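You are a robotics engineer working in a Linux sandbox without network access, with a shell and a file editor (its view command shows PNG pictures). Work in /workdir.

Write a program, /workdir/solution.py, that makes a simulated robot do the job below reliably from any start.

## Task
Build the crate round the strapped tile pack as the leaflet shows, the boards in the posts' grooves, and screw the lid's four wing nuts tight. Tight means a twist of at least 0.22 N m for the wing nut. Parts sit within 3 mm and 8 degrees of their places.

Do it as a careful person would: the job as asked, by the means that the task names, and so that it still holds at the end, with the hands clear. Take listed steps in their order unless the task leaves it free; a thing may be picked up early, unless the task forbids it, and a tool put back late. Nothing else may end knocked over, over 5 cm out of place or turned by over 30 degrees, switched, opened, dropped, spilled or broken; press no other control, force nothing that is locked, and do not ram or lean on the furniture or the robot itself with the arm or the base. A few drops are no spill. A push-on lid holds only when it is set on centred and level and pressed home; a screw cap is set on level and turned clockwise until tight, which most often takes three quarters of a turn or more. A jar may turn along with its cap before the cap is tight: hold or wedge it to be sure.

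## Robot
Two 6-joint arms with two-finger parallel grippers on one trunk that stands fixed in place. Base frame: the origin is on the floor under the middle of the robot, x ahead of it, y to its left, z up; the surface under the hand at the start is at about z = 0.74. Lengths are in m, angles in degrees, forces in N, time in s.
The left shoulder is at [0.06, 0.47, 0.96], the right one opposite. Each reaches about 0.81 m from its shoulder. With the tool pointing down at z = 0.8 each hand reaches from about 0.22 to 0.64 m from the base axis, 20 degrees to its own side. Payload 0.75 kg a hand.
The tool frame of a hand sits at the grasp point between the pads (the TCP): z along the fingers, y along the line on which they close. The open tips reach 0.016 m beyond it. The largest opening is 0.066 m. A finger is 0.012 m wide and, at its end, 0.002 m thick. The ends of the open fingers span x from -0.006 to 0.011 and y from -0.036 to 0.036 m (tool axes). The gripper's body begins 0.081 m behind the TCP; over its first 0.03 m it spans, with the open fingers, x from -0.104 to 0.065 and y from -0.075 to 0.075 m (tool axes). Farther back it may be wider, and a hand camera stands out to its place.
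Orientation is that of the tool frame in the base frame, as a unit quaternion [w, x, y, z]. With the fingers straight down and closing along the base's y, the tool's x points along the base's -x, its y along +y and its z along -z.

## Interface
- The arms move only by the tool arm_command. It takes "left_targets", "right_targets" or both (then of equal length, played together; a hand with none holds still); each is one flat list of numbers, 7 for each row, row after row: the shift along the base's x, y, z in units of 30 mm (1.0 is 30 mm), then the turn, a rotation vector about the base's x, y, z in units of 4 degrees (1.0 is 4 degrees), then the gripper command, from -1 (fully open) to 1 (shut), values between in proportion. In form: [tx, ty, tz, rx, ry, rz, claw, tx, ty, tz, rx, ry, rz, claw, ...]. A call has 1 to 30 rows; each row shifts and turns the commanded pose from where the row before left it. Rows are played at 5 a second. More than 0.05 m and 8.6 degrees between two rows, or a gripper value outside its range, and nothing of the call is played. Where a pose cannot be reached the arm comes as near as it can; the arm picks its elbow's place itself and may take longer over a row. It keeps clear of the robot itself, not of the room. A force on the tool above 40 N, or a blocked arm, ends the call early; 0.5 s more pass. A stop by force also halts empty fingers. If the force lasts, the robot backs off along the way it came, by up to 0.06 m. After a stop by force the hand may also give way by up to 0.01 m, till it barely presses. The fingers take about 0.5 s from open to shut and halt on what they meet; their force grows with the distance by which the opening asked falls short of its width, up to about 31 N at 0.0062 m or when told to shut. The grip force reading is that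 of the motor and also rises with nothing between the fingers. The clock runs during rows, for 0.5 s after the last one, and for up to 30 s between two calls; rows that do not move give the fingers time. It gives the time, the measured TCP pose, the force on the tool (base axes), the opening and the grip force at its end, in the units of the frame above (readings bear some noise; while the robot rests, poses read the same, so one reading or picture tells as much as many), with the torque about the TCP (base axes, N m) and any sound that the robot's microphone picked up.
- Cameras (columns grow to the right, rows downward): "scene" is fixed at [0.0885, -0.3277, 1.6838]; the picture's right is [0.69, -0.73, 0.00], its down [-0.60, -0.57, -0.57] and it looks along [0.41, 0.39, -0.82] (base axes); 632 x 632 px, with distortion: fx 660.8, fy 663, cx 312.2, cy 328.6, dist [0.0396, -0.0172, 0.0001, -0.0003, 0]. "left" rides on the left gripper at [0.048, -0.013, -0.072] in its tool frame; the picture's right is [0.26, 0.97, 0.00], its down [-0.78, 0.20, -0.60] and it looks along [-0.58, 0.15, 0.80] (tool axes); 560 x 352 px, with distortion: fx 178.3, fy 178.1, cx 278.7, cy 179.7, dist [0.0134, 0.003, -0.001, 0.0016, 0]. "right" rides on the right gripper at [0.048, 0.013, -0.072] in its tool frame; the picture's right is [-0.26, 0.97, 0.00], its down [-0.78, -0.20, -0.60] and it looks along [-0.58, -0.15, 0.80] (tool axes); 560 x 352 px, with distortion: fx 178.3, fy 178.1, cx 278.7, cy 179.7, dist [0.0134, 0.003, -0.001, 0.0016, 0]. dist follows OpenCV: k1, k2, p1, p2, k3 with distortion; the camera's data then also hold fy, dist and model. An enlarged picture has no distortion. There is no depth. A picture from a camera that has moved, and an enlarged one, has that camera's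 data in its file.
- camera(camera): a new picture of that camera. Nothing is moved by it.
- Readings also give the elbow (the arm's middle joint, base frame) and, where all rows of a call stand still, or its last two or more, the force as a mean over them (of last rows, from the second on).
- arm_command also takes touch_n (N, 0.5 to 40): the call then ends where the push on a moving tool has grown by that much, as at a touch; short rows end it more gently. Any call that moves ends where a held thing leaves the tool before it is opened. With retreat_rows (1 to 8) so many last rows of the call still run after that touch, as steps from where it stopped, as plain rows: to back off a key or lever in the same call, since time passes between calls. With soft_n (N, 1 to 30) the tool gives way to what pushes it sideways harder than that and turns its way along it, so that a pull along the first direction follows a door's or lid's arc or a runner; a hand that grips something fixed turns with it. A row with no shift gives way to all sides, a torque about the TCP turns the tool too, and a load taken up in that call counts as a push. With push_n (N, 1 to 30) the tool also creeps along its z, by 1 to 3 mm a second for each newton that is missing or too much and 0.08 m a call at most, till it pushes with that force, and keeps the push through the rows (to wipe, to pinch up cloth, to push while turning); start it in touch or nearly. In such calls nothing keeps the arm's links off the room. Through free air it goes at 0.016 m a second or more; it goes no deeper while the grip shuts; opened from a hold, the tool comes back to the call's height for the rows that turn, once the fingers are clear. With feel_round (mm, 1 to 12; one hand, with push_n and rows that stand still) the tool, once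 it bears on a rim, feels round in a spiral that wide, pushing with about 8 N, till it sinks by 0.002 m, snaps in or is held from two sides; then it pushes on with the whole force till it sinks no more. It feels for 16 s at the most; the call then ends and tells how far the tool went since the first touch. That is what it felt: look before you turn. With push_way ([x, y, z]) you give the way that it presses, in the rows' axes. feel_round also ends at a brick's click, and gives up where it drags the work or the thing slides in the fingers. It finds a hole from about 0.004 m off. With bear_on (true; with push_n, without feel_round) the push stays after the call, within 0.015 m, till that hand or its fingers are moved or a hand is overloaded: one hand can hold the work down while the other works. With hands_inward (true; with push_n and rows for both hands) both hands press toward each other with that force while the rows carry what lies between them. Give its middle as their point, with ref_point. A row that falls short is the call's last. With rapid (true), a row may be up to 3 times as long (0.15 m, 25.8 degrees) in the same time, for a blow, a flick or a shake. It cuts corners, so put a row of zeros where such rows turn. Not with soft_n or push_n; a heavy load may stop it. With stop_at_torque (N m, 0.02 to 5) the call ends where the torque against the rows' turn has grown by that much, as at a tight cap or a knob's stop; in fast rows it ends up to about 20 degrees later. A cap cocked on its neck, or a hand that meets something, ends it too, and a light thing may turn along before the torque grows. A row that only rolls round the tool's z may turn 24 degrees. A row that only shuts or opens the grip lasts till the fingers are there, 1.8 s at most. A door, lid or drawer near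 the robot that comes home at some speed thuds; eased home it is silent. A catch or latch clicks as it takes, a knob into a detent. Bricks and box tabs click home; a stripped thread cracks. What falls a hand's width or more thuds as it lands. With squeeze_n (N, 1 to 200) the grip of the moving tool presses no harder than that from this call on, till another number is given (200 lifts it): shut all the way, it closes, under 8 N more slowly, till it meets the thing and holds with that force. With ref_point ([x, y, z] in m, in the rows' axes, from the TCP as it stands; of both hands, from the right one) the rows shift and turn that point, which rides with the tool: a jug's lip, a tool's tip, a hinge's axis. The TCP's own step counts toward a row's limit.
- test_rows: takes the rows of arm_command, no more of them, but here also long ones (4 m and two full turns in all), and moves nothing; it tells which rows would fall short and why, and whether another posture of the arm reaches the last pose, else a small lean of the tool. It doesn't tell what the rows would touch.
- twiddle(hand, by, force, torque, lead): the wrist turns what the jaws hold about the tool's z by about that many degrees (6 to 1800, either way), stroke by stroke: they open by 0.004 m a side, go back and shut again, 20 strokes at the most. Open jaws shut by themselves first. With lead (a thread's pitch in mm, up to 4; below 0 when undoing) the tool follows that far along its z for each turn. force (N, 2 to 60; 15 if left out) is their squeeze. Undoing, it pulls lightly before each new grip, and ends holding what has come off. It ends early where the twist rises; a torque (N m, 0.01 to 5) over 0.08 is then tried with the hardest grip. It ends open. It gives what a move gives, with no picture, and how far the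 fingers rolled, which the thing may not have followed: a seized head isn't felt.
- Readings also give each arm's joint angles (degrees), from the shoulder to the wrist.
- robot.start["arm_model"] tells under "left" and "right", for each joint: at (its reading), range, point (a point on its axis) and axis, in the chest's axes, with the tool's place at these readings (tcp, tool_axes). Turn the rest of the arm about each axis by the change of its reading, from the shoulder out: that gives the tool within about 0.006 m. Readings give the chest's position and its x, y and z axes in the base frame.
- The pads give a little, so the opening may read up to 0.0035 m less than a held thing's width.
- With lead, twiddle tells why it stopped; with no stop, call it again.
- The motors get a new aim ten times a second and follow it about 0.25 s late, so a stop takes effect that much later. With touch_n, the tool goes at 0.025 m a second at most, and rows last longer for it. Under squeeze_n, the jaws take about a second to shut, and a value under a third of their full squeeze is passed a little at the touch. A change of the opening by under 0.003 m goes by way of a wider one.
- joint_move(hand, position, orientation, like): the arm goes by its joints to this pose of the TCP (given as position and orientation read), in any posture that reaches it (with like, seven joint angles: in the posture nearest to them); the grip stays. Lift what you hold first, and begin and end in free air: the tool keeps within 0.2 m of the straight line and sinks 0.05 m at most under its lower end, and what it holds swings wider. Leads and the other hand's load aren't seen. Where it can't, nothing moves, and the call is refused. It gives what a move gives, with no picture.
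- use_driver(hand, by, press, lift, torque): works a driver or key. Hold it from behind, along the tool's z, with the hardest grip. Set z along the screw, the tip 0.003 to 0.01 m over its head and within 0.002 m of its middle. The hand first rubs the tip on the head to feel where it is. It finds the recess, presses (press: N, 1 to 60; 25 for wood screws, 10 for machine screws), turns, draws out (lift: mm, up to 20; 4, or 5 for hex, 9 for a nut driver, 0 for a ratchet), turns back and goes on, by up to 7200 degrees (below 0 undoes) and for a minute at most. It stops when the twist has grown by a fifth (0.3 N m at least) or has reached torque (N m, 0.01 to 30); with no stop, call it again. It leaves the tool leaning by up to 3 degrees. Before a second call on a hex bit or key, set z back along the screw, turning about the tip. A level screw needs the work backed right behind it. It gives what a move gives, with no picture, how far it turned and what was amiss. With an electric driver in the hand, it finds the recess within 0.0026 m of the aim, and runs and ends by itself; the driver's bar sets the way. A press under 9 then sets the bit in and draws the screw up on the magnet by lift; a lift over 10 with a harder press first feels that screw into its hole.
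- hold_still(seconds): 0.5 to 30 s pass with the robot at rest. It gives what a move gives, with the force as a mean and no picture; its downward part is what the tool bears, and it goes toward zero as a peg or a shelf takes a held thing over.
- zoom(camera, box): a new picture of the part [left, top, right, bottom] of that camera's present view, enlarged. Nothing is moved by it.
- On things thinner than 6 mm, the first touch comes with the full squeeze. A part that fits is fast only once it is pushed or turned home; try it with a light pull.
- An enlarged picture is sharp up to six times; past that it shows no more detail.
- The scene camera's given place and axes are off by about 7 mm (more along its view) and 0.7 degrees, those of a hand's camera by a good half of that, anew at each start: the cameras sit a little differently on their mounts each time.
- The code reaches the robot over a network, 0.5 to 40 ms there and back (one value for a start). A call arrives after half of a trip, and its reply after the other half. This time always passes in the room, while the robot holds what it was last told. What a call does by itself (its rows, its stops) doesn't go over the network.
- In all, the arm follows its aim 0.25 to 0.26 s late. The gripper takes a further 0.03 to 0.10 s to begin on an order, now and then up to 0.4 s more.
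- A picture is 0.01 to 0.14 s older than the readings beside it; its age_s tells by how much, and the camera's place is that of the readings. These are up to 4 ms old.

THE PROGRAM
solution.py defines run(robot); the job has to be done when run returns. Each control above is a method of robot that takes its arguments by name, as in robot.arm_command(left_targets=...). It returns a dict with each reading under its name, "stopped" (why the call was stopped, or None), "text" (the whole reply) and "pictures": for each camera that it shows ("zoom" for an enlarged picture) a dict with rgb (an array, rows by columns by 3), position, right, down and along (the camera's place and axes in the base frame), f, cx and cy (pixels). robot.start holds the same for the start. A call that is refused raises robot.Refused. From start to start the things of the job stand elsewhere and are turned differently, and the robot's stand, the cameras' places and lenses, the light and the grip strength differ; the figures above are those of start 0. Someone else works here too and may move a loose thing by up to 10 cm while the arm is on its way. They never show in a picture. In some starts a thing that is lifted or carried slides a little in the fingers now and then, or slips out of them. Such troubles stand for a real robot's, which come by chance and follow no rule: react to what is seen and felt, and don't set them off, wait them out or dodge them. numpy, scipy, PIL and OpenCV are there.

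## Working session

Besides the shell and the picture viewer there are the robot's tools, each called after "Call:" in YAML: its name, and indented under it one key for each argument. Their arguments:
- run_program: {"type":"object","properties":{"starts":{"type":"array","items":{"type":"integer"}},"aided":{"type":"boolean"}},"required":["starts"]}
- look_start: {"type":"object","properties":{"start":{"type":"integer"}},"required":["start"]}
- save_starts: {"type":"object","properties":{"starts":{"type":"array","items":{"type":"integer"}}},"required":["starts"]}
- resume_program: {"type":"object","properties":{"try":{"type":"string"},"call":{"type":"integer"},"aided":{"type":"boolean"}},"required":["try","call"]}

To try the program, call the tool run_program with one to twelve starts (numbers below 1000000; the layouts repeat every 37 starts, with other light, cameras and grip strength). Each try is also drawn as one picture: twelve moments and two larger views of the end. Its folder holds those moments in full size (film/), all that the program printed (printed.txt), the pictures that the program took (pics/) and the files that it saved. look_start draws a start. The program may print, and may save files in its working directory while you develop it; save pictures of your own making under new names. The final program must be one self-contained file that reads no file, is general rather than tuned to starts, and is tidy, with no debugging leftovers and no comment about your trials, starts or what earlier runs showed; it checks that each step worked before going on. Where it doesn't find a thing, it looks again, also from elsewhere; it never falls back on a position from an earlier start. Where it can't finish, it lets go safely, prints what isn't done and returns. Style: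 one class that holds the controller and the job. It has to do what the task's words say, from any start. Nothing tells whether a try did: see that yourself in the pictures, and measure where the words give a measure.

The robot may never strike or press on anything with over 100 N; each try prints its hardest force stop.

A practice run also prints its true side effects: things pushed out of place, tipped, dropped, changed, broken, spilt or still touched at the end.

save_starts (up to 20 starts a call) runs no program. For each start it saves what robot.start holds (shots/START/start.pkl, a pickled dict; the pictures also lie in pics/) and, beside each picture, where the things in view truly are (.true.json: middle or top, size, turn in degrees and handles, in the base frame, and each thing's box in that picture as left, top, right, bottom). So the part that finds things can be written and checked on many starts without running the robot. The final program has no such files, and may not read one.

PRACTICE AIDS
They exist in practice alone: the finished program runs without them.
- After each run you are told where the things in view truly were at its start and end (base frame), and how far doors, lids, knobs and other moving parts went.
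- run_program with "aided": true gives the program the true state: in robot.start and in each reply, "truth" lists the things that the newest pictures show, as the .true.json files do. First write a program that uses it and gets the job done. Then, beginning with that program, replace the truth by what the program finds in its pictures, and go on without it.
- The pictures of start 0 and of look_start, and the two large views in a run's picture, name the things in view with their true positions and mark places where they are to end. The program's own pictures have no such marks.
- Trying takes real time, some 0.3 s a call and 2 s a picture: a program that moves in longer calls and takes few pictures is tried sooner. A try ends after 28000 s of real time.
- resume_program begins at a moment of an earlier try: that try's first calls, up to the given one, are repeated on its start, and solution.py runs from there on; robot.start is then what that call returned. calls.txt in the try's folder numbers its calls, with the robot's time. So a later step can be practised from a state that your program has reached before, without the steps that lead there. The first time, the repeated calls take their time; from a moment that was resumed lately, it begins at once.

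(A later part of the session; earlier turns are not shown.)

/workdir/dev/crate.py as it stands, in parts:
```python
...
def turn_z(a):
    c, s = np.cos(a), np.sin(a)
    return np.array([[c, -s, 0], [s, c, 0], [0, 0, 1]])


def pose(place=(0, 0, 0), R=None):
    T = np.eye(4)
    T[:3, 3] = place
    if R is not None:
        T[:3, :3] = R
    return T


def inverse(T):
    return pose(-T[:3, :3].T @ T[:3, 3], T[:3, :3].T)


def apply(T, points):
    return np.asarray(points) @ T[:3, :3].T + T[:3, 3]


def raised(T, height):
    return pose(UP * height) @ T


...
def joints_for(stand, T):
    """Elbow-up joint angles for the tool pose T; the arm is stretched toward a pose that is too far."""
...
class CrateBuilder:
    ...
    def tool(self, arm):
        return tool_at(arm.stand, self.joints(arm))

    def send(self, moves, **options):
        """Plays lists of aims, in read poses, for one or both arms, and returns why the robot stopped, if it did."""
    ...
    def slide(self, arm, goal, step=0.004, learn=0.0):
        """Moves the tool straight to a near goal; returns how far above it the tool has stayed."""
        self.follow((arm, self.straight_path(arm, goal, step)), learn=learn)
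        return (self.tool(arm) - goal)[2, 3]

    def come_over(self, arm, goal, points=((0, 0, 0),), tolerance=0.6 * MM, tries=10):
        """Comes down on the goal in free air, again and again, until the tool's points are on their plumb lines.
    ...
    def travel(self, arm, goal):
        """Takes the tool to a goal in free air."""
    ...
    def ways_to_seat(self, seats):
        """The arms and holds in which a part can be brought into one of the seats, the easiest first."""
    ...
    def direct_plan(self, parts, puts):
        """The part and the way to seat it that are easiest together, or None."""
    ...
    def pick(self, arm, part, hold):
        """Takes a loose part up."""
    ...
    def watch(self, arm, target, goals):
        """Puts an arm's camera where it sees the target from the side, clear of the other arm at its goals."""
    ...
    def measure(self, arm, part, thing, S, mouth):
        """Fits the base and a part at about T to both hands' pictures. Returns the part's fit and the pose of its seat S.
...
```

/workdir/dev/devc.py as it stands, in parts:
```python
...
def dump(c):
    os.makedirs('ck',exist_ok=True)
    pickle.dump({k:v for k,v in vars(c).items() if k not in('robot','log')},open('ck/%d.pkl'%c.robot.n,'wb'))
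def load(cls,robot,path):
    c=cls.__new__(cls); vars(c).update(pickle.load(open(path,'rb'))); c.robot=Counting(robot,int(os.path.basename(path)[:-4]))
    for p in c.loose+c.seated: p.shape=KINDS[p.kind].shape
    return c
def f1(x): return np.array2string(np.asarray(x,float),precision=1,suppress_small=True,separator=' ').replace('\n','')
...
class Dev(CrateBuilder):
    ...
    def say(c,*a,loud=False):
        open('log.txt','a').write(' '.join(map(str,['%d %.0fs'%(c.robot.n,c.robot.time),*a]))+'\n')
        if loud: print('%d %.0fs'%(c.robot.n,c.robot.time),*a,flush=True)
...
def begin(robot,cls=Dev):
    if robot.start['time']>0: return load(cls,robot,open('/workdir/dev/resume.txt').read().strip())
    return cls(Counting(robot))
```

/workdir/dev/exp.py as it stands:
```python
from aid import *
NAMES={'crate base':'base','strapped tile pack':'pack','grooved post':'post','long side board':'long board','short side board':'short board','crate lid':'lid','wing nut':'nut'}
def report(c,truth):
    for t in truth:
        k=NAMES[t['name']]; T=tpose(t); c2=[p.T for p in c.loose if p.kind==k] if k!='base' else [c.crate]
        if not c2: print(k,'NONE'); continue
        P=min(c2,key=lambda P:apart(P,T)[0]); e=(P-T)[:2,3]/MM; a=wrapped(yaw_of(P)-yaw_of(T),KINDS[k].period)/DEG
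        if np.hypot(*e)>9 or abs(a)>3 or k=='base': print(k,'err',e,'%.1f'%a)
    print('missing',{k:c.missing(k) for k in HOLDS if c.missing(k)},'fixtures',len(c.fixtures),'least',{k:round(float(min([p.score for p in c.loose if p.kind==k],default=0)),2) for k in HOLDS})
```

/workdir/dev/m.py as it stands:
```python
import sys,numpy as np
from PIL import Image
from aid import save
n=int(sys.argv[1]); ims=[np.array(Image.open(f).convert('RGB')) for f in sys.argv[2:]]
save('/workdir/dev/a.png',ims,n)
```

```bash
cd /workdir; grep -E "PLAN|RELAY|align|seated|stopped|grip" $(ls -d runs/* | tail -1)/log.txt | cut -c1-160 | head -100
```

```text
461 577s PLAN long board left 0 [ 0. 55. 28.] 0.0 short 0
471 593s grip left [ 0.3 -0.3  0.2][-0.  -0.8 -0.2] 0.47/133
478 608s align [[ 0.   0.5 32.2] [ 0.   2.  32.5]]
489 621s align [[-0.1 -0.1  3.7] [-0.1  0.   4.8]]
494 623s align [[ 0.8 -0.2 -4.2] [ 0.8  0.3 -4.9]]
503 635s seated [ 0.6 -2.9 -0.4][-3.  -0.2 -0.1] 0.52
503 635s PLAN long board left -10 [  0. -55.  28.] 1.0 short 0
514 650s grip left [ 0.  -0.   0.6][-0.2  1.1 -0.1] 0.52/133
521 662s align [[ 1.9 -2.3 26.2] [ 1.8 -1.2 28.3]]
529 669s align [[ 0.5 -0.2  4.6] [ 0.5  0.4  7.5]]
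536 675s align [[-0.5 -0.3  2.8] [-0.5  0.   3.9]]
541 677s align [[ 1.4 -0.  -3.9] [ 1.4  0.  -3. ]]
550 689s seated [ 0.7 -0.5 -0.9][-0.  -0.6 -0.3] 0.48
550 689s PLAN short board right 0 [-75.   0.  80.] 0.0 short 0
560 703s grip right [-0.1  0.4 -0.2][ 0.2 -0.  -0. ] 0.53/103
566 712s align [[ 1.5 -2.  32.6] [ 1.5  0.6 32.7]]
574 719s align [[-0.1  0.1  2.8] [-0.1  0.4  3.6]]
579 721s align [[ 0.6 -0.1 -5.6] [ 0.6  0.1 -5.7]]
587 728s seated [ 0.2  0.1 -0.6][-0.1 -0.2 -0.3] 0.48
587 728s PLAN short board right -20 [75.  0. 80.] 2.2 short 0
597 740s grip right [ 0.  -0.  -0.2][-0.2 -0.7  0. ] 0.51/110
604 752s align [[ 4.4 -0.2 32. ] [ 4.4  1.6 31. ]]
616 766s align [[-0.9 -1.   2.9] [-0.9 -4.1  3. ]]
625 775s align [[0.8 0.1 3.5] [0.7 3.2 3.3]]
635 785s align [[ 0.1 -0.4  4.2] [ 0.1 -0.6  4.1]]
640 788s align [[-0.1 -0.1 -0.8] [-0.1 -0.5 -1.1]]
652 802s align [[-0.1 -1.4  4.5] [-0.1 -1.1  4.3]]
659 808s align [[-0.4 -0.2  3.3] [-0.4 -0.3  3.4]]
664 810s align [[-0.1  0.4 -4.6] [-0.1  0.6 -4.8]]
672 818s seated [-0.3 -0.2  0.3][ 0.   0.  -0.3] 0.47
672 818s PLAN long board left 0 [ 0. 55. 80.] 0.0 short 0
683 835s grip left [0.  0.2 4.7][ 0.1 -1.6  0. ] 0.47/120
690 852s align [[ 1.3 -1.5 31.4] [ 1.2 -0.4 28.6]]
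702 866s align [[-0.2  0.2  4.9] [-0.2  0.   4.2]]
707 868s align [[ 0.9  0.3 -7.6] [ 0.9  0.5 -6.8]]
715 876s seated [ 1.1 -0.1 -0.2][-0.4 -0.7  0.1] 0.46
715 876s PLAN long board left 10 [  0. -55.  80.] 0.8 short 0
727 896s grip left [1.7 0.1 3.4][ 0.1 -3.9 -0. ] 0.41/113
734 910s align [[ 5.1 -0.  32.5] [ 4.8  0.6 25.1]]
747 926s align [[ 0.2 -0.4  4.1] [ 0.2 -0.   4.6]]
752 928s align [[-0.5 -0.4 -4.9] [-0.5  0.1 -5.1]]
760 935s seated [ 0.3 -0.1 -0.9][ 0.1 -0.   0. ] 0.55
760 935s PLAN lid right 10 [  0.   0. 132.] 0.4 short 0
773 956s grip right [-0.  -0.3  0.6][ 0.2 -0.1 -0. ] 0.66/153
779 965s align [[-2.4  0.  18.7] [-2.4  0.4 17.9] [-2.7  0.4 17.1] [-2.7  0.  17.8]]
786 970s align [[ 0.4 -0.6  4.2] [ 0.4 -0.2  4.2] [ 0.  -0.2  3.9] [ 0.  -0.6  3.9]]
791 973s align [[-0.4  1.  -4. ] [-0.4  0.6 -4.1] [-0.1  0.6 -4.4] [-0.1  1.  -4.2]]
798 977s seated [-0.5  0.3  0.1][-0.1  0.   0. ] 0.61
```

```bash
cd /workdir; echo /workdir/runs/025_start10/ck/798.pkl > dev/resume.txt; cat > solution.py <<'E'
import sys; sys.path.insert(0,'/workdir/dev')
from devc import *
def run(robot):
    c=begin(robot); c.front=0.21; Dev.keep=True; robot=c.robot
    parts=[p for p in c.loose if p.kind=='nut']; puts=c.ways_to_seat(STEPS[5][1])
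    for p in puts:
        p.cost+=abs(joints_for(p.arm.stand,c.crate@p.S@p.hold.G)[5]+130*DEG)
    part,put=c.direct_plan(parts,puts); arm=put.arm; c.say('PLAN',arm.hand,put.hold.tilt,f1(put.S[:3,3]/MM),f1(part.T[:3,3]/MM),loud=True)
    c.pick(arm,part,put.hold); S,mouth=put.S,put.seat.mouth; entry=mouth-S[2,3]; feet=FEET['nut']
    goals=[raised(c.crate@S@inverse(arm.grip),h) for h in (entry+0.018,0)]
    c.watch(arm.other,apply(c.crate,[*S[:2,3],mouth]),goals); c.travel(arm,goals[0])
    def look():
        fit,goal=c.measure(arm,part,c.load(arm),S,mouth); arm.grip=inverse(c.tool(arm))@fit.T
        e=apply(inverse(raised(goal,entry))@fit.T,feet)-feet; c.say('align',f1(e/MM),'%.2f'%fit.score,loud=True); return e,goal
    for k in range(5):
        e,goal=look()
        if e[0,2]<7*MM and np.hypot(*e[0,:2])<0.6*MM: break
        c.come_over(arm,raised(goal,entry+0.004)@inverse(arm.grip),apply(arm.grip,feet),0.45*MM)
    c.slide(arm,raised(goal,entry-0.007)@inverse(arm.grip),0.003); look(); c.put=put; dump(c)
    for k in range(5):
        z=c.tool(arm)[2,3]
        rows=[arm.aim@pose(R=turn_z(a*DEG)) for a in np.arange(8,57,8)]
        c.send([(arm,rows)]); r=robot.last
        c.say('turned dz %.1f'%((c.tool(arm)[2,3]-z)/MM),'q5 %.0f'%(arm.read[5]/DEG),r[arm.hand+'_ft_torque'],r[arm.hand+'_contact_force'],arm.gap,[l for l in r['text'].split('\n') if 'sound' in l],loud=True)
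    look(); dump(c)
E
```

```text
(no output)
```

Call:
resume_program:
  try: "025_start10"
  call: 798

```text
start 10: the program ran to its end; ended at 1021 s after 40 calls; force stops 0; side effects: cr nut0 is still touched; picture: runs/026_start10/film.png
truly, at the start (base frame, m): crate base middle [0.288, -0.018, 0.815], turned 84.0 degrees; strapped tile pack middle [0.513, 0.381, 0.79], turned 6.0 degrees; grooved post middle [0.309, 0.151, 0.792], turned -102.0 degrees; grooved post middle [0.337, 0.266, 0.792], turned -144.0 degrees; grooved post middle [0.558, 0.097, 0.792], turned -120.0 degrees; grooved post middle [0.255, 0.135, 0.792], turned 94.0 degrees; long side board middle [0.424, 0.242, 0.774], turned -70.0 degrees; long side board middle [0.462, 0.256, 0.774], turned -70.0 degrees; long side board middle [0.499, 0.269, 0.774], turned -70.0 degrees; long side board middle [0.537, 0.282, 0.774], turned -70.0 degrees; short side board middle [0.361, -0.321, 0.774], turned 12.0 degrees; short side board middle [0.352, -0.282, 0.774], turned 12.0 degrees; short side board middle [0.344, -0.243, 0.774], turned 12.0 degrees; short side board middle [0.335, -0.204, 0.774], turned 12.0 degrees; crate lid middle [0.476, -0.036, 0.756], turned 92.0 degrees; wing nut middle [0.483, -0.3, 0.75], turned 30.0 degrees
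truly, at the end (base frame, m): crate base middle [0.288, -0.017, 0.815], turned 84.0 degrees; strapped tile pack middle [0.288, -0.018, 0.818], turned -96.0 degrees; grooved post middle [0.349, 0.052, 0.82], turned 177.0 degrees; grooved post middle [0.241, 0.063, 0.82], turned -94.0 degrees; grooved post middle [0.226, -0.086, 0.82], turned -2.0 degrees; grooved post middle [0.336, -0.097, 0.82], turned 85.0 degrees; long side board middle [0.343, -0.023, 0.794], turned 84.0 degrees; long side board middle [0.343, -0.022, 0.846], turned 84.0 degrees; long side board middle [0.233, -0.011, 0.846], turned 84.0 degrees; long side board middle [0.234, -0.012, 0.794], turned 84.0 degrees; short side board middle [0.295, 0.057, 0.846], turned 173.0 degrees; short side board middle [0.295, 0.057, 0.794], turned 173.0 degrees; short side board middle [0.281, -0.091, 0.794], turned 173.0 degrees; short side board middle [0.281, -0.092, 0.846], turned -7.0 degrees; crate lid middle [0.288, -0.018, 0.888], turned 84.0 degrees; wing nut middle [0.335, -0.097, 0.896], turned 179.0 degrees
798 977s PLAN right 0 [-75. -55. 140.] [ 485.7 -299.3  740. ]
815 999s align [[-3.6  3.1 17.4]] 0.51
824 1008s align [[0.3 0.1 4.5]] 0.52
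829 1010s align [[ 0.  -0.  -2.6]] 0.53
830 1013s turned dz -0.5 q5 -76 [-0.41, 0.47, 0.11] [0.2, 0.6, 7.8] 0.0368 []
831 1015s turned dz -0.3 q5 -20 [-0.46, -0.02, 0.12] [2.5, 2.7, 9.3] 0.0368 []
832 1017s turned dz -0.6 q5 36 [0.03, -0.52, 0.12] [-7.6, -9.4, 4.4] 0.0368 []
833 1019s turned dz -0.4 q5 92 [-0.01, -0.18, 0.08] [-1.6, -1.6, 6.9] 0.0368 []
834 1021s turned dz -0.4 q5 147 [-0.2, 0.06, 0.05] [2.1, 3.0, 11.7] 0.0368 []
838 1021s align [[-0.5 -0.1 -3.7]] 0.51
```

```bash
cd /workdir/runs/026_start10; grep -E "refit|grasp|grip|shut|measure" log.txt | cut -c1-200; cd dbg; ls; python /workdir/dev/m.py 1 0824* 0838*
```

```text
801 983s refit nut [-0.7 -0.2  1.3][0.1 0.  1.6] 0.51/143
805 988s refit nut [ 0.3 -0.3  0.6][0.1 0.2 0.1] 0.50/141
806 990s grasp [0.6 1.7 0.8]
807 991s shut 36.8
809 993s grip right [-0.3 -0.1  0.8][ 0.1  0.1 -0. ] 0.55/115
815 999s measure [ 0.1 -0.1  0.1][ 0.   0.  -0.1] 0.51/395 | [-0.1  0.7 -0.9][ 1.4  0.1 -0.1] 0.51/244 cam [0.1 0.5 0.8][ 0.   0.  -0.1]
824 1008s measure [ 0.2 -0.1  0.1][ 0.  -0.1  0. ] 0.48/353 | [-0.2 -0.2  0.3][-0.4  0.1 -0.1] 0.52/240 cam [ 0.2 -0.   0.6][-0.1 -0.   0. ]
829 1010s measure [-0.1 -0.1  0. ][ 0.1 -0.  -0. ] 0.55/340 | [-0.2  0.3  0.1][ 1.2  0.1 -0.1] 0.53/240 cam [0.1 0.  0.6][-0.1  0.   0. ]
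838 1021s measure [ 0.4  0.8 -0. ][-0.1 -0.1  0.4] 0.49/56 | [-0.2  0.   1.1][-0.9 -0.1 -0. ] 0.51/426 cam [-0.6 -1.2 -0.3][-0.3  0.2 -0. ]
0801_refit.jpg
0805_refit.jpg
0809_grip.jpg
0815_measure.jpg
0824_measure.jpg
0829_measure.jpg
0838_measure.jpg
```

View /workdir/dev/a.png

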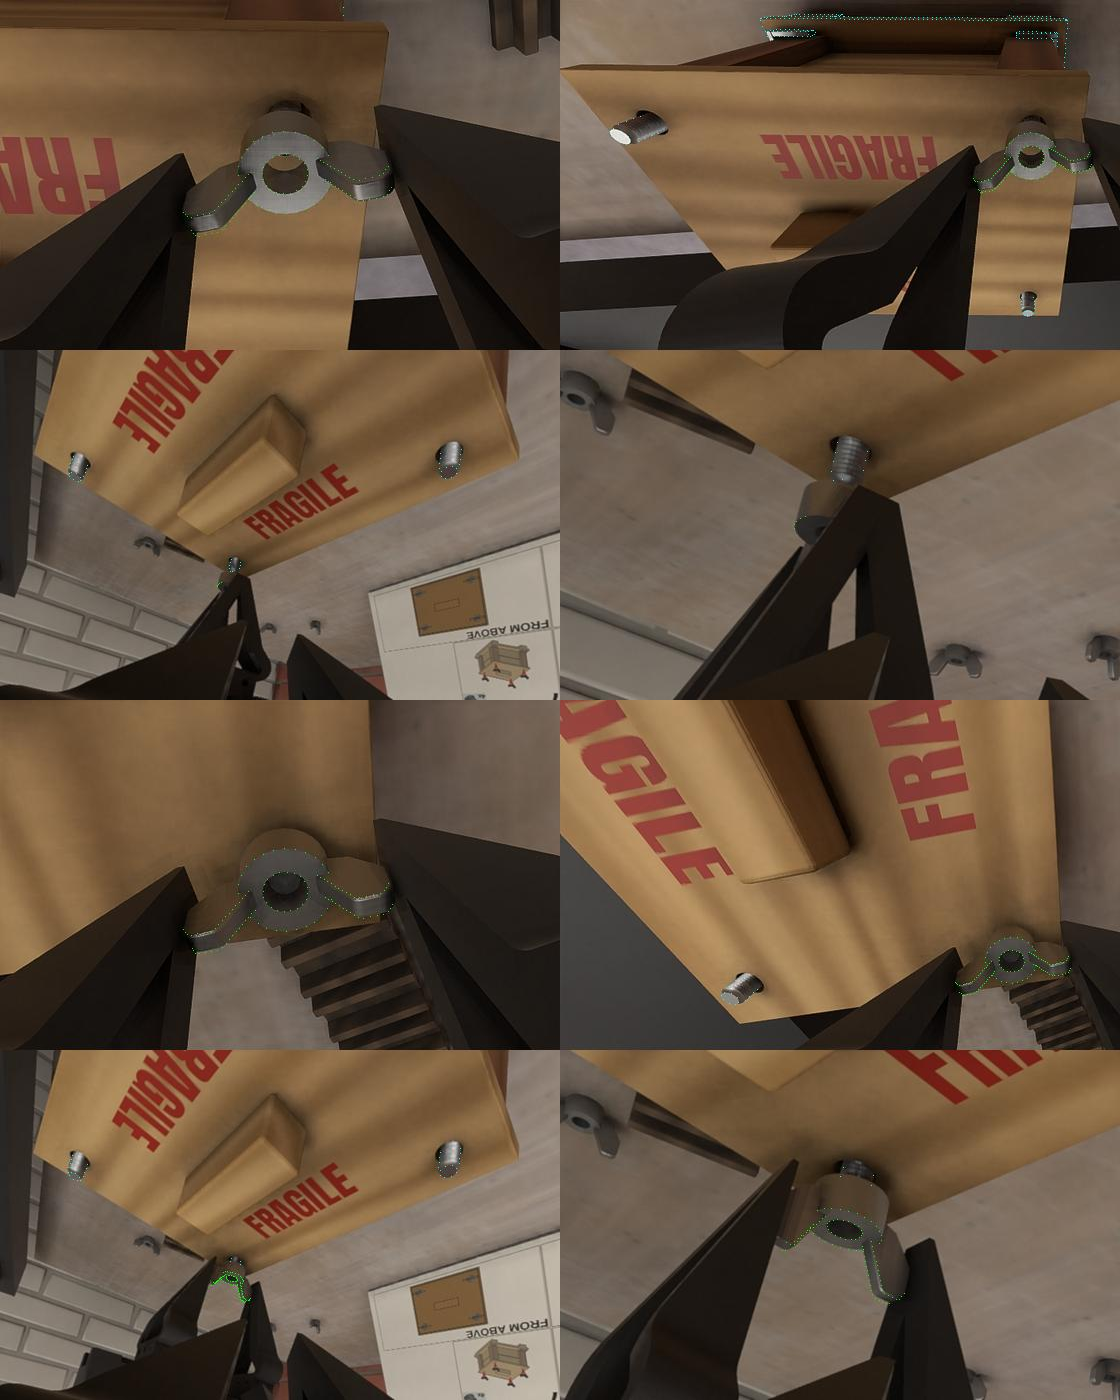

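```bash
cd /workdir; ls; wc -l src/*; cat src/a_geometry.py src/b_shapes.py
```

```text
dev
pics
runs
shots
solution.py
src
start0
  169 src/a_geometry.py
  154 src/b_shapes.py
    1 src/build.sh
  311 src/c_vision.py
   95 src/d_room.py
  222 src/e_control.py
  159 src/f_look.py
  219 src/g_handle.py
 1330 total
"""Builds the tile crate with two soft arms, guided by the hand cameras."""
import functools
import itertools
from types import SimpleNamespace as Record

import cv2
import numpy as np

MM = 0.001
DEG = np.pi / 180
UP = np.array([0.0, 0.0, 1.0])
TABLE = 0.74
HANDS = ("left", "right")
WORK_AREA = np.array([[0.15, -0.7], [0.88, 0.78]])

SHOULDER = {"left": np.array([0.06, 0.47, 0.96]), "right": np.array([0.06, -0.47, 0.96])}
JOINT_SIGNS = {"left": np.array([-1, 1, 1, -1, 1, -1]), "right": np.ones(6)}
UPPER_ARM, FOREARM, HAND_LENGTH, ARM_BEND = 0.30585, 0.3, 0.1997, np.arctan2(0.05955, 0.3)
JOINT_LOW = np.array([-150, -95, 33, -120, 15, -166]) * DEG
JOINT_HIGH = np.array([150, 66, 165, 120, 120, 166]) * DEG


# ---------------------------------------------------------------- poses and arm kinematics

def rotation(vector):
    return cv2.Rodrigues(np.asarray(vector, float))[0]


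def rotation_vector(R):
    """Rotation vector of R, exact also for very small turns."""
    v = np.array([R[2, 1] - R[1, 2], R[0, 2] - R[2, 0], R[1, 0] - R[0, 1]]) / 2
    return v if np.linalg.norm(v) < 1e-3 and np.trace(R) > 0 else cv2.Rodrigues(R)[0].ravel()


def turn_y(a):
    c, s = np.cos(a), np.sin(a)
    return np.array([[c, 0, s], [0, 1, 0], [-s, 0, c]])


def turn_z(a):
    c, s = np.cos(a), np.sin(a)
    return np.array([[c, -s, 0], [s, c, 0], [0, 0, 1]])


def pose(place=(0, 0, 0), R=None):
    T = np.eye(4)
    T[:3, 3] = place
    if R is not None:
        T[:3, :3] = R
    return T


def inverse(T):
    return pose(-T[:3, :3].T @ T[:3, 3], T[:3, :3].T)


def apply(T, points):
    return np.asarray(points) @ T[:3, :3].T + T[:3, 3]


def raised(T, height):
    return pose(UP * height) @ T


def on_table(x, y, yaw):
    return pose([x, y, TABLE], turn_z(yaw))


def yaw_of(T):
    return np.arctan2(T[1, 0], T[0, 0])


def levelled(T, foot=0.0):
    """The pose set upright, that high above the table."""
    return raised(on_table(*T[:2, 3], yaw_of(T)), foot)


def wrapped(angle, period=2 * np.pi):
    return (angle + period / 2) % period - period / 2


def unit(v):
    return v / np.linalg.norm(v)


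def small_pose(x):
    return pose(x[:3], rotation(x[3:]))


def pose_change(T):
    return np.r_[T[:3, 3], rotation_vector(T[:3, :3])]


def between(A, B, share):
    turn = rotation_vector(B[:3, :3] @ A[:3, :3].T)
    return pose(A[:3, 3] + (B[:3, 3] - A[:3, 3]) * share, rotation(turn * share) @ A[:3, :3])


def apart(A, B):
    """Distance and angle between two poses."""
    x = pose_change(inverse(A) @ B)
    return np.linalg.norm(x[:3]), np.linalg.norm(x[3:])


def pointing(place, heading, tilt):
    """Tool pose whose fingers point down, leaning by tilt toward the heading."""
    return pose(place, turn_z(heading) @ turn_y(np.pi - tilt))


def arm_chain(stand, q):
    """Tool pose, elbow, wrist and the six joint axes of the arm whose shoulder has the pose stand."""
    waist = stand[:3, :3] @ turn_z(q[0])
    elbow = stand[:3, 3] + (waist @ turn_y(q[1] + ARM_BEND))[:, 2] * UPPER_ARM
    forearm = waist @ turn_y(q[1] + q[2])
    wrist = elbow + forearm[:, 2] * FOREARM
    rolled = forearm @ turn_z(q[3])
    R = rolled @ turn_y(q[4]) @ turn_z(q[5])
    axes = np.array([waist[:, 2], waist[:, 1], waist[:, 1], forearm[:, 2], rolled[:, 1], R[:, 2]])
    return pose(wrist + R[:, 2] * HAND_LENGTH, R), elbow, wrist, axes


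def tool_at(stand, q):
    return arm_chain(stand, q)[0]


def joints_for(stand, T):
    """Elbow-up joint angles for the tool pose T; the arm is stretched toward a pose that is too far."""
    T = inverse(stand) @ T
    wrist = T[:3, 3] - HAND_LENGTH * T[:3, 2]
    d = min(max(np.linalg.norm(wrist), 0.02), UPPER_ARM + FOREARM - 1e-6)
    lean = np.arctan2(np.hypot(wrist[0], wrist[1]), wrist[2])
    waist = np.arctan2(wrist[1], wrist[0])
    shoulder = lean - np.arccos((UPPER_ARM ** 2 + d * d - FOREARM ** 2) / (2 * UPPER_ARM * d)) - ARM_BEND
    pitch = lean + np.arccos((FOREARM ** 2 + d * d - UPPER_ARM ** 2) / (2 * FOREARM * d))
    M = (turn_z(waist) @ turn_y(pitch)).T @ T[:3, :3]
    return np.array([waist, shoulder, pitch - shoulder, np.arctan2(M[1, 2], M[0, 2]),
                     np.arctan2(np.hypot(M[0, 2], M[1, 2]), M[2, 2]), np.arctan2(M[2, 1], -M[2, 0])])


def within_reach(q):
    return bool(((q > JOINT_LOW) & (q < JOINT_HIGH)).all())


def sag_and_play(q):
    """How far each joint hangs behind its aim by weight, and how far friction lets it stop to either side of that."""
    T, elbow, wrist, _ = arm_chain(pose(), q)
    at_elbow, at_wrist, at_tool = np.array([elbow, wrist, T[:3, 3]]) @ turn_z(q[0])[:, 0]
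    sag = [0, -2.5 * at_wrist - 0.6 * (at_tool - at_wrist), -1.3 * (at_wrist - at_elbow) - 0.5 * (at_tool - at_wrist), 0, 0, 0]
    return np.array(sag) * DEG, np.array([0.14, 0.6 + abs(at_wrist), 0.4, 0.14, 0.28, 0.13]) * DEG


def reading_pose(reply, hand):
    w, *v = reply[hand + "_orientation"]
    return pose(reply[hand + "_position"], rotation(unit(np.array(v)) * 2 * np.arctan2(np.linalg.norm(v), w)))


def reading_joints(reply, hand):
    """Joint angles that agree best with both the angles and the tool pose of a reply."""
    q = np.delete(reply[hand + "_joint angles"], 2) * DEG * JOINT_SIGNS[hand]
    (T, elbow, wrist, axes), read = arm_chain(pose(SHOULDER[hand]), q), reading_pose(reply, hand)
    levers = T[:3, 3] - np.array([SHOULDER[hand]] * 2 + [elbow] + [wrist] * 3)
    slopes = np.vstack([10 * np.cross(axes, levers).T, axes.T, np.eye(6)])
    errors = np.r_[10 * (read - T)[:3, 3], rotation_vector(read[:3, :3] @ T[:3, :3].T), np.zeros(6)]
    return q + np.linalg.lstsq(slopes, errors, rcond=None)[0]


def picture_pose(picture):
    u, _, vt = np.linalg.svd(np.array([picture["right"], picture["down"], picture["along"]]).T)
    return pose(picture["position"], u @ vt)


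# ---------------------------------------------------------------- shapes of the parts (given in mm)

def rectangle(x0, x1, y0, y1):
    return [(x0, y0), (x1, y0), (x1, y1), (x0, y1)]


def prism(corners, z0, z1):
    """Edges of an upright prism."""
    sides = list(zip(corners, corners[1:] + corners[:1]))
    return [(*a, z, *b, z) for a, b in sides for z in (z0, z1)] + [(*a, z0, *a, z1) for a in corners]


def circle(x, y, z, radius, count=16):
    """A level circle as short tangents."""
    angles = np.arange(count) * 2 * np.pi / count
    return [(x + radius * c + 0.1 * s, y + radius * s - 0.1 * c, z, x + radius * c - 0.1 * s, y + radius * s + 0.1 * c, z)
            for c, s in zip(np.cos(angles), np.sin(angles))]


def solid(x0, x1, y0, y1, z0, z1):
    return min(x0, x1), min(y0, y1), min(z0, z1), max(x0, x1), max(y0, y1), max(z0, z1)


def box_corners(low, high):
    return np.array(list(itertools.product(*zip(low, high))))


def measured(points, tangents, solids, rods):
    low, high = solids[:, :3].min(0), solids[:, 3:].max(0)
    return Record(points=points, tangents=tangents, solids=solids, rods=rods, low=low, high=high,
                  centre=(low + high) / 2, radius=np.linalg.norm(high - low) / 2, corners=box_corners(low, high))


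def make_shape(edges, solids, spacing, rods=()):
    """Points along the edges with their directions, the solid boxes, and upright cylinders (x, y, z0, z1, r)."""
    edges = np.array(edges, float) * MM
    span = edges[:, 3:] - edges[:, :3]
    length = np.linalg.norm(span, axis=1)
    counts = np.maximum(1, np.round(length / (spacing * MM))).astype(int)
    index = np.repeat(np.arange(len(edges)), counts)
    share = np.concatenate([(np.arange(n) + 0.5) / n for n in counts])
    return measured(edges[index, :3] + span[index] * share[:, None], (span / length[:, None])[index],
                    np.array(solids, float) * MM, np.array(rods, float).reshape(-1, 5) * MM)


def joined(things):
    """One shape from things that stand square to each other; the first one gives the rods."""
    boxes = [apply(thing.T, thing.shape.solids.reshape(-1, 2, 3)) for thing in things]
    return measured(np.vstack([apply(thing.T, thing.shape.points) for thing in things]),
                    np.vstack([thing.shape.tangents @ thing.T[:3, :3].T for thing in things]),
                    np.vstack([np.c_[box.min(1), box.max(1)] for box in boxes]), things[0].shape.rods)


def base_shape():
    edges = (prism(rectangle(-100, 100, -80, 80), 16.5, 27.9) + prism(rectangle(-58.5, 58.5, -21, 21), 28, 43.8)
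             + prism(rectangle(-50.7, 50.7, -13.1, 13.1), 28, 43.8))
    solids, rods = [solid(-100, 100, -80, 80, 16.5, 27.9)], []
    for a in (-1, 1):
        edges += prism(rectangle(a * 59.6, a * 92.3, -79.8, 79.8), 0, 16.5)
        solids += [solid(a * 59.6, a * 92.3, -79.8, 79.8, 0, 16.5), solid(-58.5, 58.5, a * 13.1, a * 21, 27, 43.8),
                   solid(a * 50.7, a * 58.5, -21, 21, 27, 43.8)]
        for b in (-1, 1):
            x, y = 75 * a, 55 * b
            bracket = [(-8, 15.7), (15.7, 15.7), (15.7, -8), (18.4, -8), (18.4, 18.4), (-8, 18.4)]
            edges += prism([(x + a * u, y + b * v) for u, v in bracket], 28, 35.5) + circle(x, y, 151, 3, 8)
            solids += [solid(x - 2.6, x + 2.6, y - 2.6, y + 2.6, 28, 150.9),
                       solid(x - 8 * a, x + 18.4 * a, y + 15.7 * b, y + 18.4 * b, 27, 35.5),
                       solid(x + 15.7 * a, x + 18.4 * a, y - 8 * b, y + 18.4 * b, 27, 35.5)]
            rods.append((x, y, 28, 149, 3.7))
    return make_shape(edges, solids, 3, rods)


def post_shape():
    """The grooves are in the +x and +y faces."""
    corners = [(-15, -15), (15, -15), (15, -4.6), (8, -4.6), (8, 4.6), (15, 4.6),
               (15, 15), (4.6, 15), (4.6, 8), (-4.6, 8), (-4.6, 15), (-15, 15)]
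    edges = prism(corners, 0, 104) + circle(0, 0, 104, 4.5) + circle(0, 0, 0, 4.5)
    return make_shape(edges, [solid(-15, 8, -15, 8, 0, 104), solid(-15, 15, -15, -4.6, 0, 104),
                              solid(-15, -4.6, -15, 15, 0, 104), solid(4.6, 15, 4.6, 15, 0, 104)], 2.5)


def board_shape(length, chamfer=1.2):
    low, high = np.array([-length / 2, -4, 0]), np.array([length / 2, 4, 52])
    edges, solids = [], []
    for inset in chamfer * (1 - np.eye(3)):
        corners = box_corners(low + inset, high - inset)
        edges += [(*a, *b) for a, b in itertools.combinations(corners, 2) if (a != b).sum() == 1 and inset[a != b] > 0]
        solids.append((*corners[0], *corners[-1]))
    return make_shape(edges, solids, 2.5)


def rack_shape():
    """The stretch of a rack that holds one board."""
    solids = [solid(-30, 30, -20, 20, 0, 8), solid(-30, 30, -10.6, -4.6, 0, 22), solid(-30, 30, 4.6, 10.6, 0, 22)]
    return make_shape(prism(rectangle(-30, 30, -20, 20), 0, 8), solids, 4)


def pack_shape():
    edges = prism(rectangle(-49.3, 49.3, -11.7, 11.7), 0, 99.7)
    for x in (-30, -22, 22, 30):
        edges += [(x, -12, 100, x, 12, 100), (x, -12, 0, x, -12, 100), (x, 12, 0, x, 12, 100)]
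    return make_shape(edges, [solid(-49.3, 49.3, -11.7, 11.7, 0, 99.7)], 3)


def lid_shape():
    edges = prism(rectangle(-94.8, 94.8, -74.8, 74.8), 0.2, 7.9) + prism(rectangle(-34.5, 34.5, -10.8, 10.8), 8, 31.7)
    for x, y in itertools.product((-75, 75), (-55, 55)):
        edges += circle(x, y, 8, 4.9)
    return make_shape(edges, [solid(-94.8, 94.8, -74.8, 74.8, 0.2, 7.9), solid(-34.5, 34.5, -10.8, 10.8, 7, 31.7)], 3)


def nut_shape():
    """The wings stand out along x."""
    edges, solids = circle(0, 0, 8.5, 4.25, 20) + circle(0, 0, 8.5, 8.9, 28), [solid(-6.3, 6.3, -6.3, 6.3, 0, 8.4)]
    wing = [(6.3, 8.5), (12.5, 19.7), (17, 19.7), (19, 16), (19, 10)]
    for a in (-1, 1):
        edges += [(a * x0, y, z0, a * x1, y, z1) for (x0, z0), (x1, z1) in zip(wing, wing[1:]) for y in (-2.1, 2.1)]
        edges += [(a * 19, -2.1, 16, a * 19, 2.1, 16)]
        solids += [solid(a * 6.4, a * 12.5, -2.1, 2.1, 3, 9.5), solid(a * 12.5, a * 17, -2.1, 2.1, 7, 19.7),
                   solid(a * 10, a * 19, -2.1, 2.1, 9, 15), solid(-3, 3, 0, a * 8.3, 0, 8.4)]
    return make_shape(edges, solids, 1.2)


def leaflet_shape():
    def on_face(y, up):
        return up * 0.52, y, up * 0.854

    edges = [(*on_face(-y, up), *on_face(y, up)) for y, up in ((211, 1), (203, 96), (203, 184), (203, 271), (211, 301))]
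    edges += [(*on_face(y, 0), *on_face(y, 301)) for y in (-211, 211)]
    return make_shape(edges, [solid(up * 0.52 + 2, 313 - up * 0.52, -210, 210, 0, up * 0.854) for up in range(10, 299, 16)], 8)


def plate_shape():
    """The robot's own plate, which carries the arms, in the base frame."""
    return make_shape([(180, -600, 835, 180, 600, 835)], [solid(0, 181, -600, 600, 760, 836)], 100)


@functools.lru_cache(maxsize=None)
def gripper_shape(opening):
    """The gripper in the tool's axes, with the fingers that many mm apart."""
    profile = [(16, -3, 8, 2), (8, -6, 9, 6), (0, -9, 10, 10), (-10, -14, 12.5, 15), (-20, -19, 15, 20),
               (-30, -24, 18, 25), (-42, -31, 27, 28), (-56, -31, 27, 28), (-73, -25, 19, 28)]
    levels = np.r_[np.arange(16, -32, -4), -37, -44, -56, -73]
    x0, x1, thick = (np.interp(-levels, [-row[0] for row in profile], [row[k] for row in profile]) for k in (1, 2, 3))
    solids = [solid(x0[k], x1[k], side * opening / 2, side * (opening / 2 + thick[k]), levels[k], levels[k - 1])
              for k in range(1, len(levels)) for side in (-1, 1)]
    edges = [edge for box in solids for edge in prism(rectangle(box[0], box[3], box[1], box[4]), box[2], box[5])[1:8:2]]
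    body = [solid(-26, 18, -75, 75, -100, -73), solid(15, 66, -25, 25, -95, -73), solid(-43, 20, -32, 32, -230, -100),
            solid(-116, -40, -28, 28, -140, -97)]
    for x0, y0, z0, x1, y1, z1 in body:
        edges += prism(rectangle(x0, x1, y0, y1), z0, z1) + [(x, y0, z1, x, y1, z1) for x in np.arange(x0 + 11, x1, 11)]
    return make_shape(edges, solids + body, 7)
```

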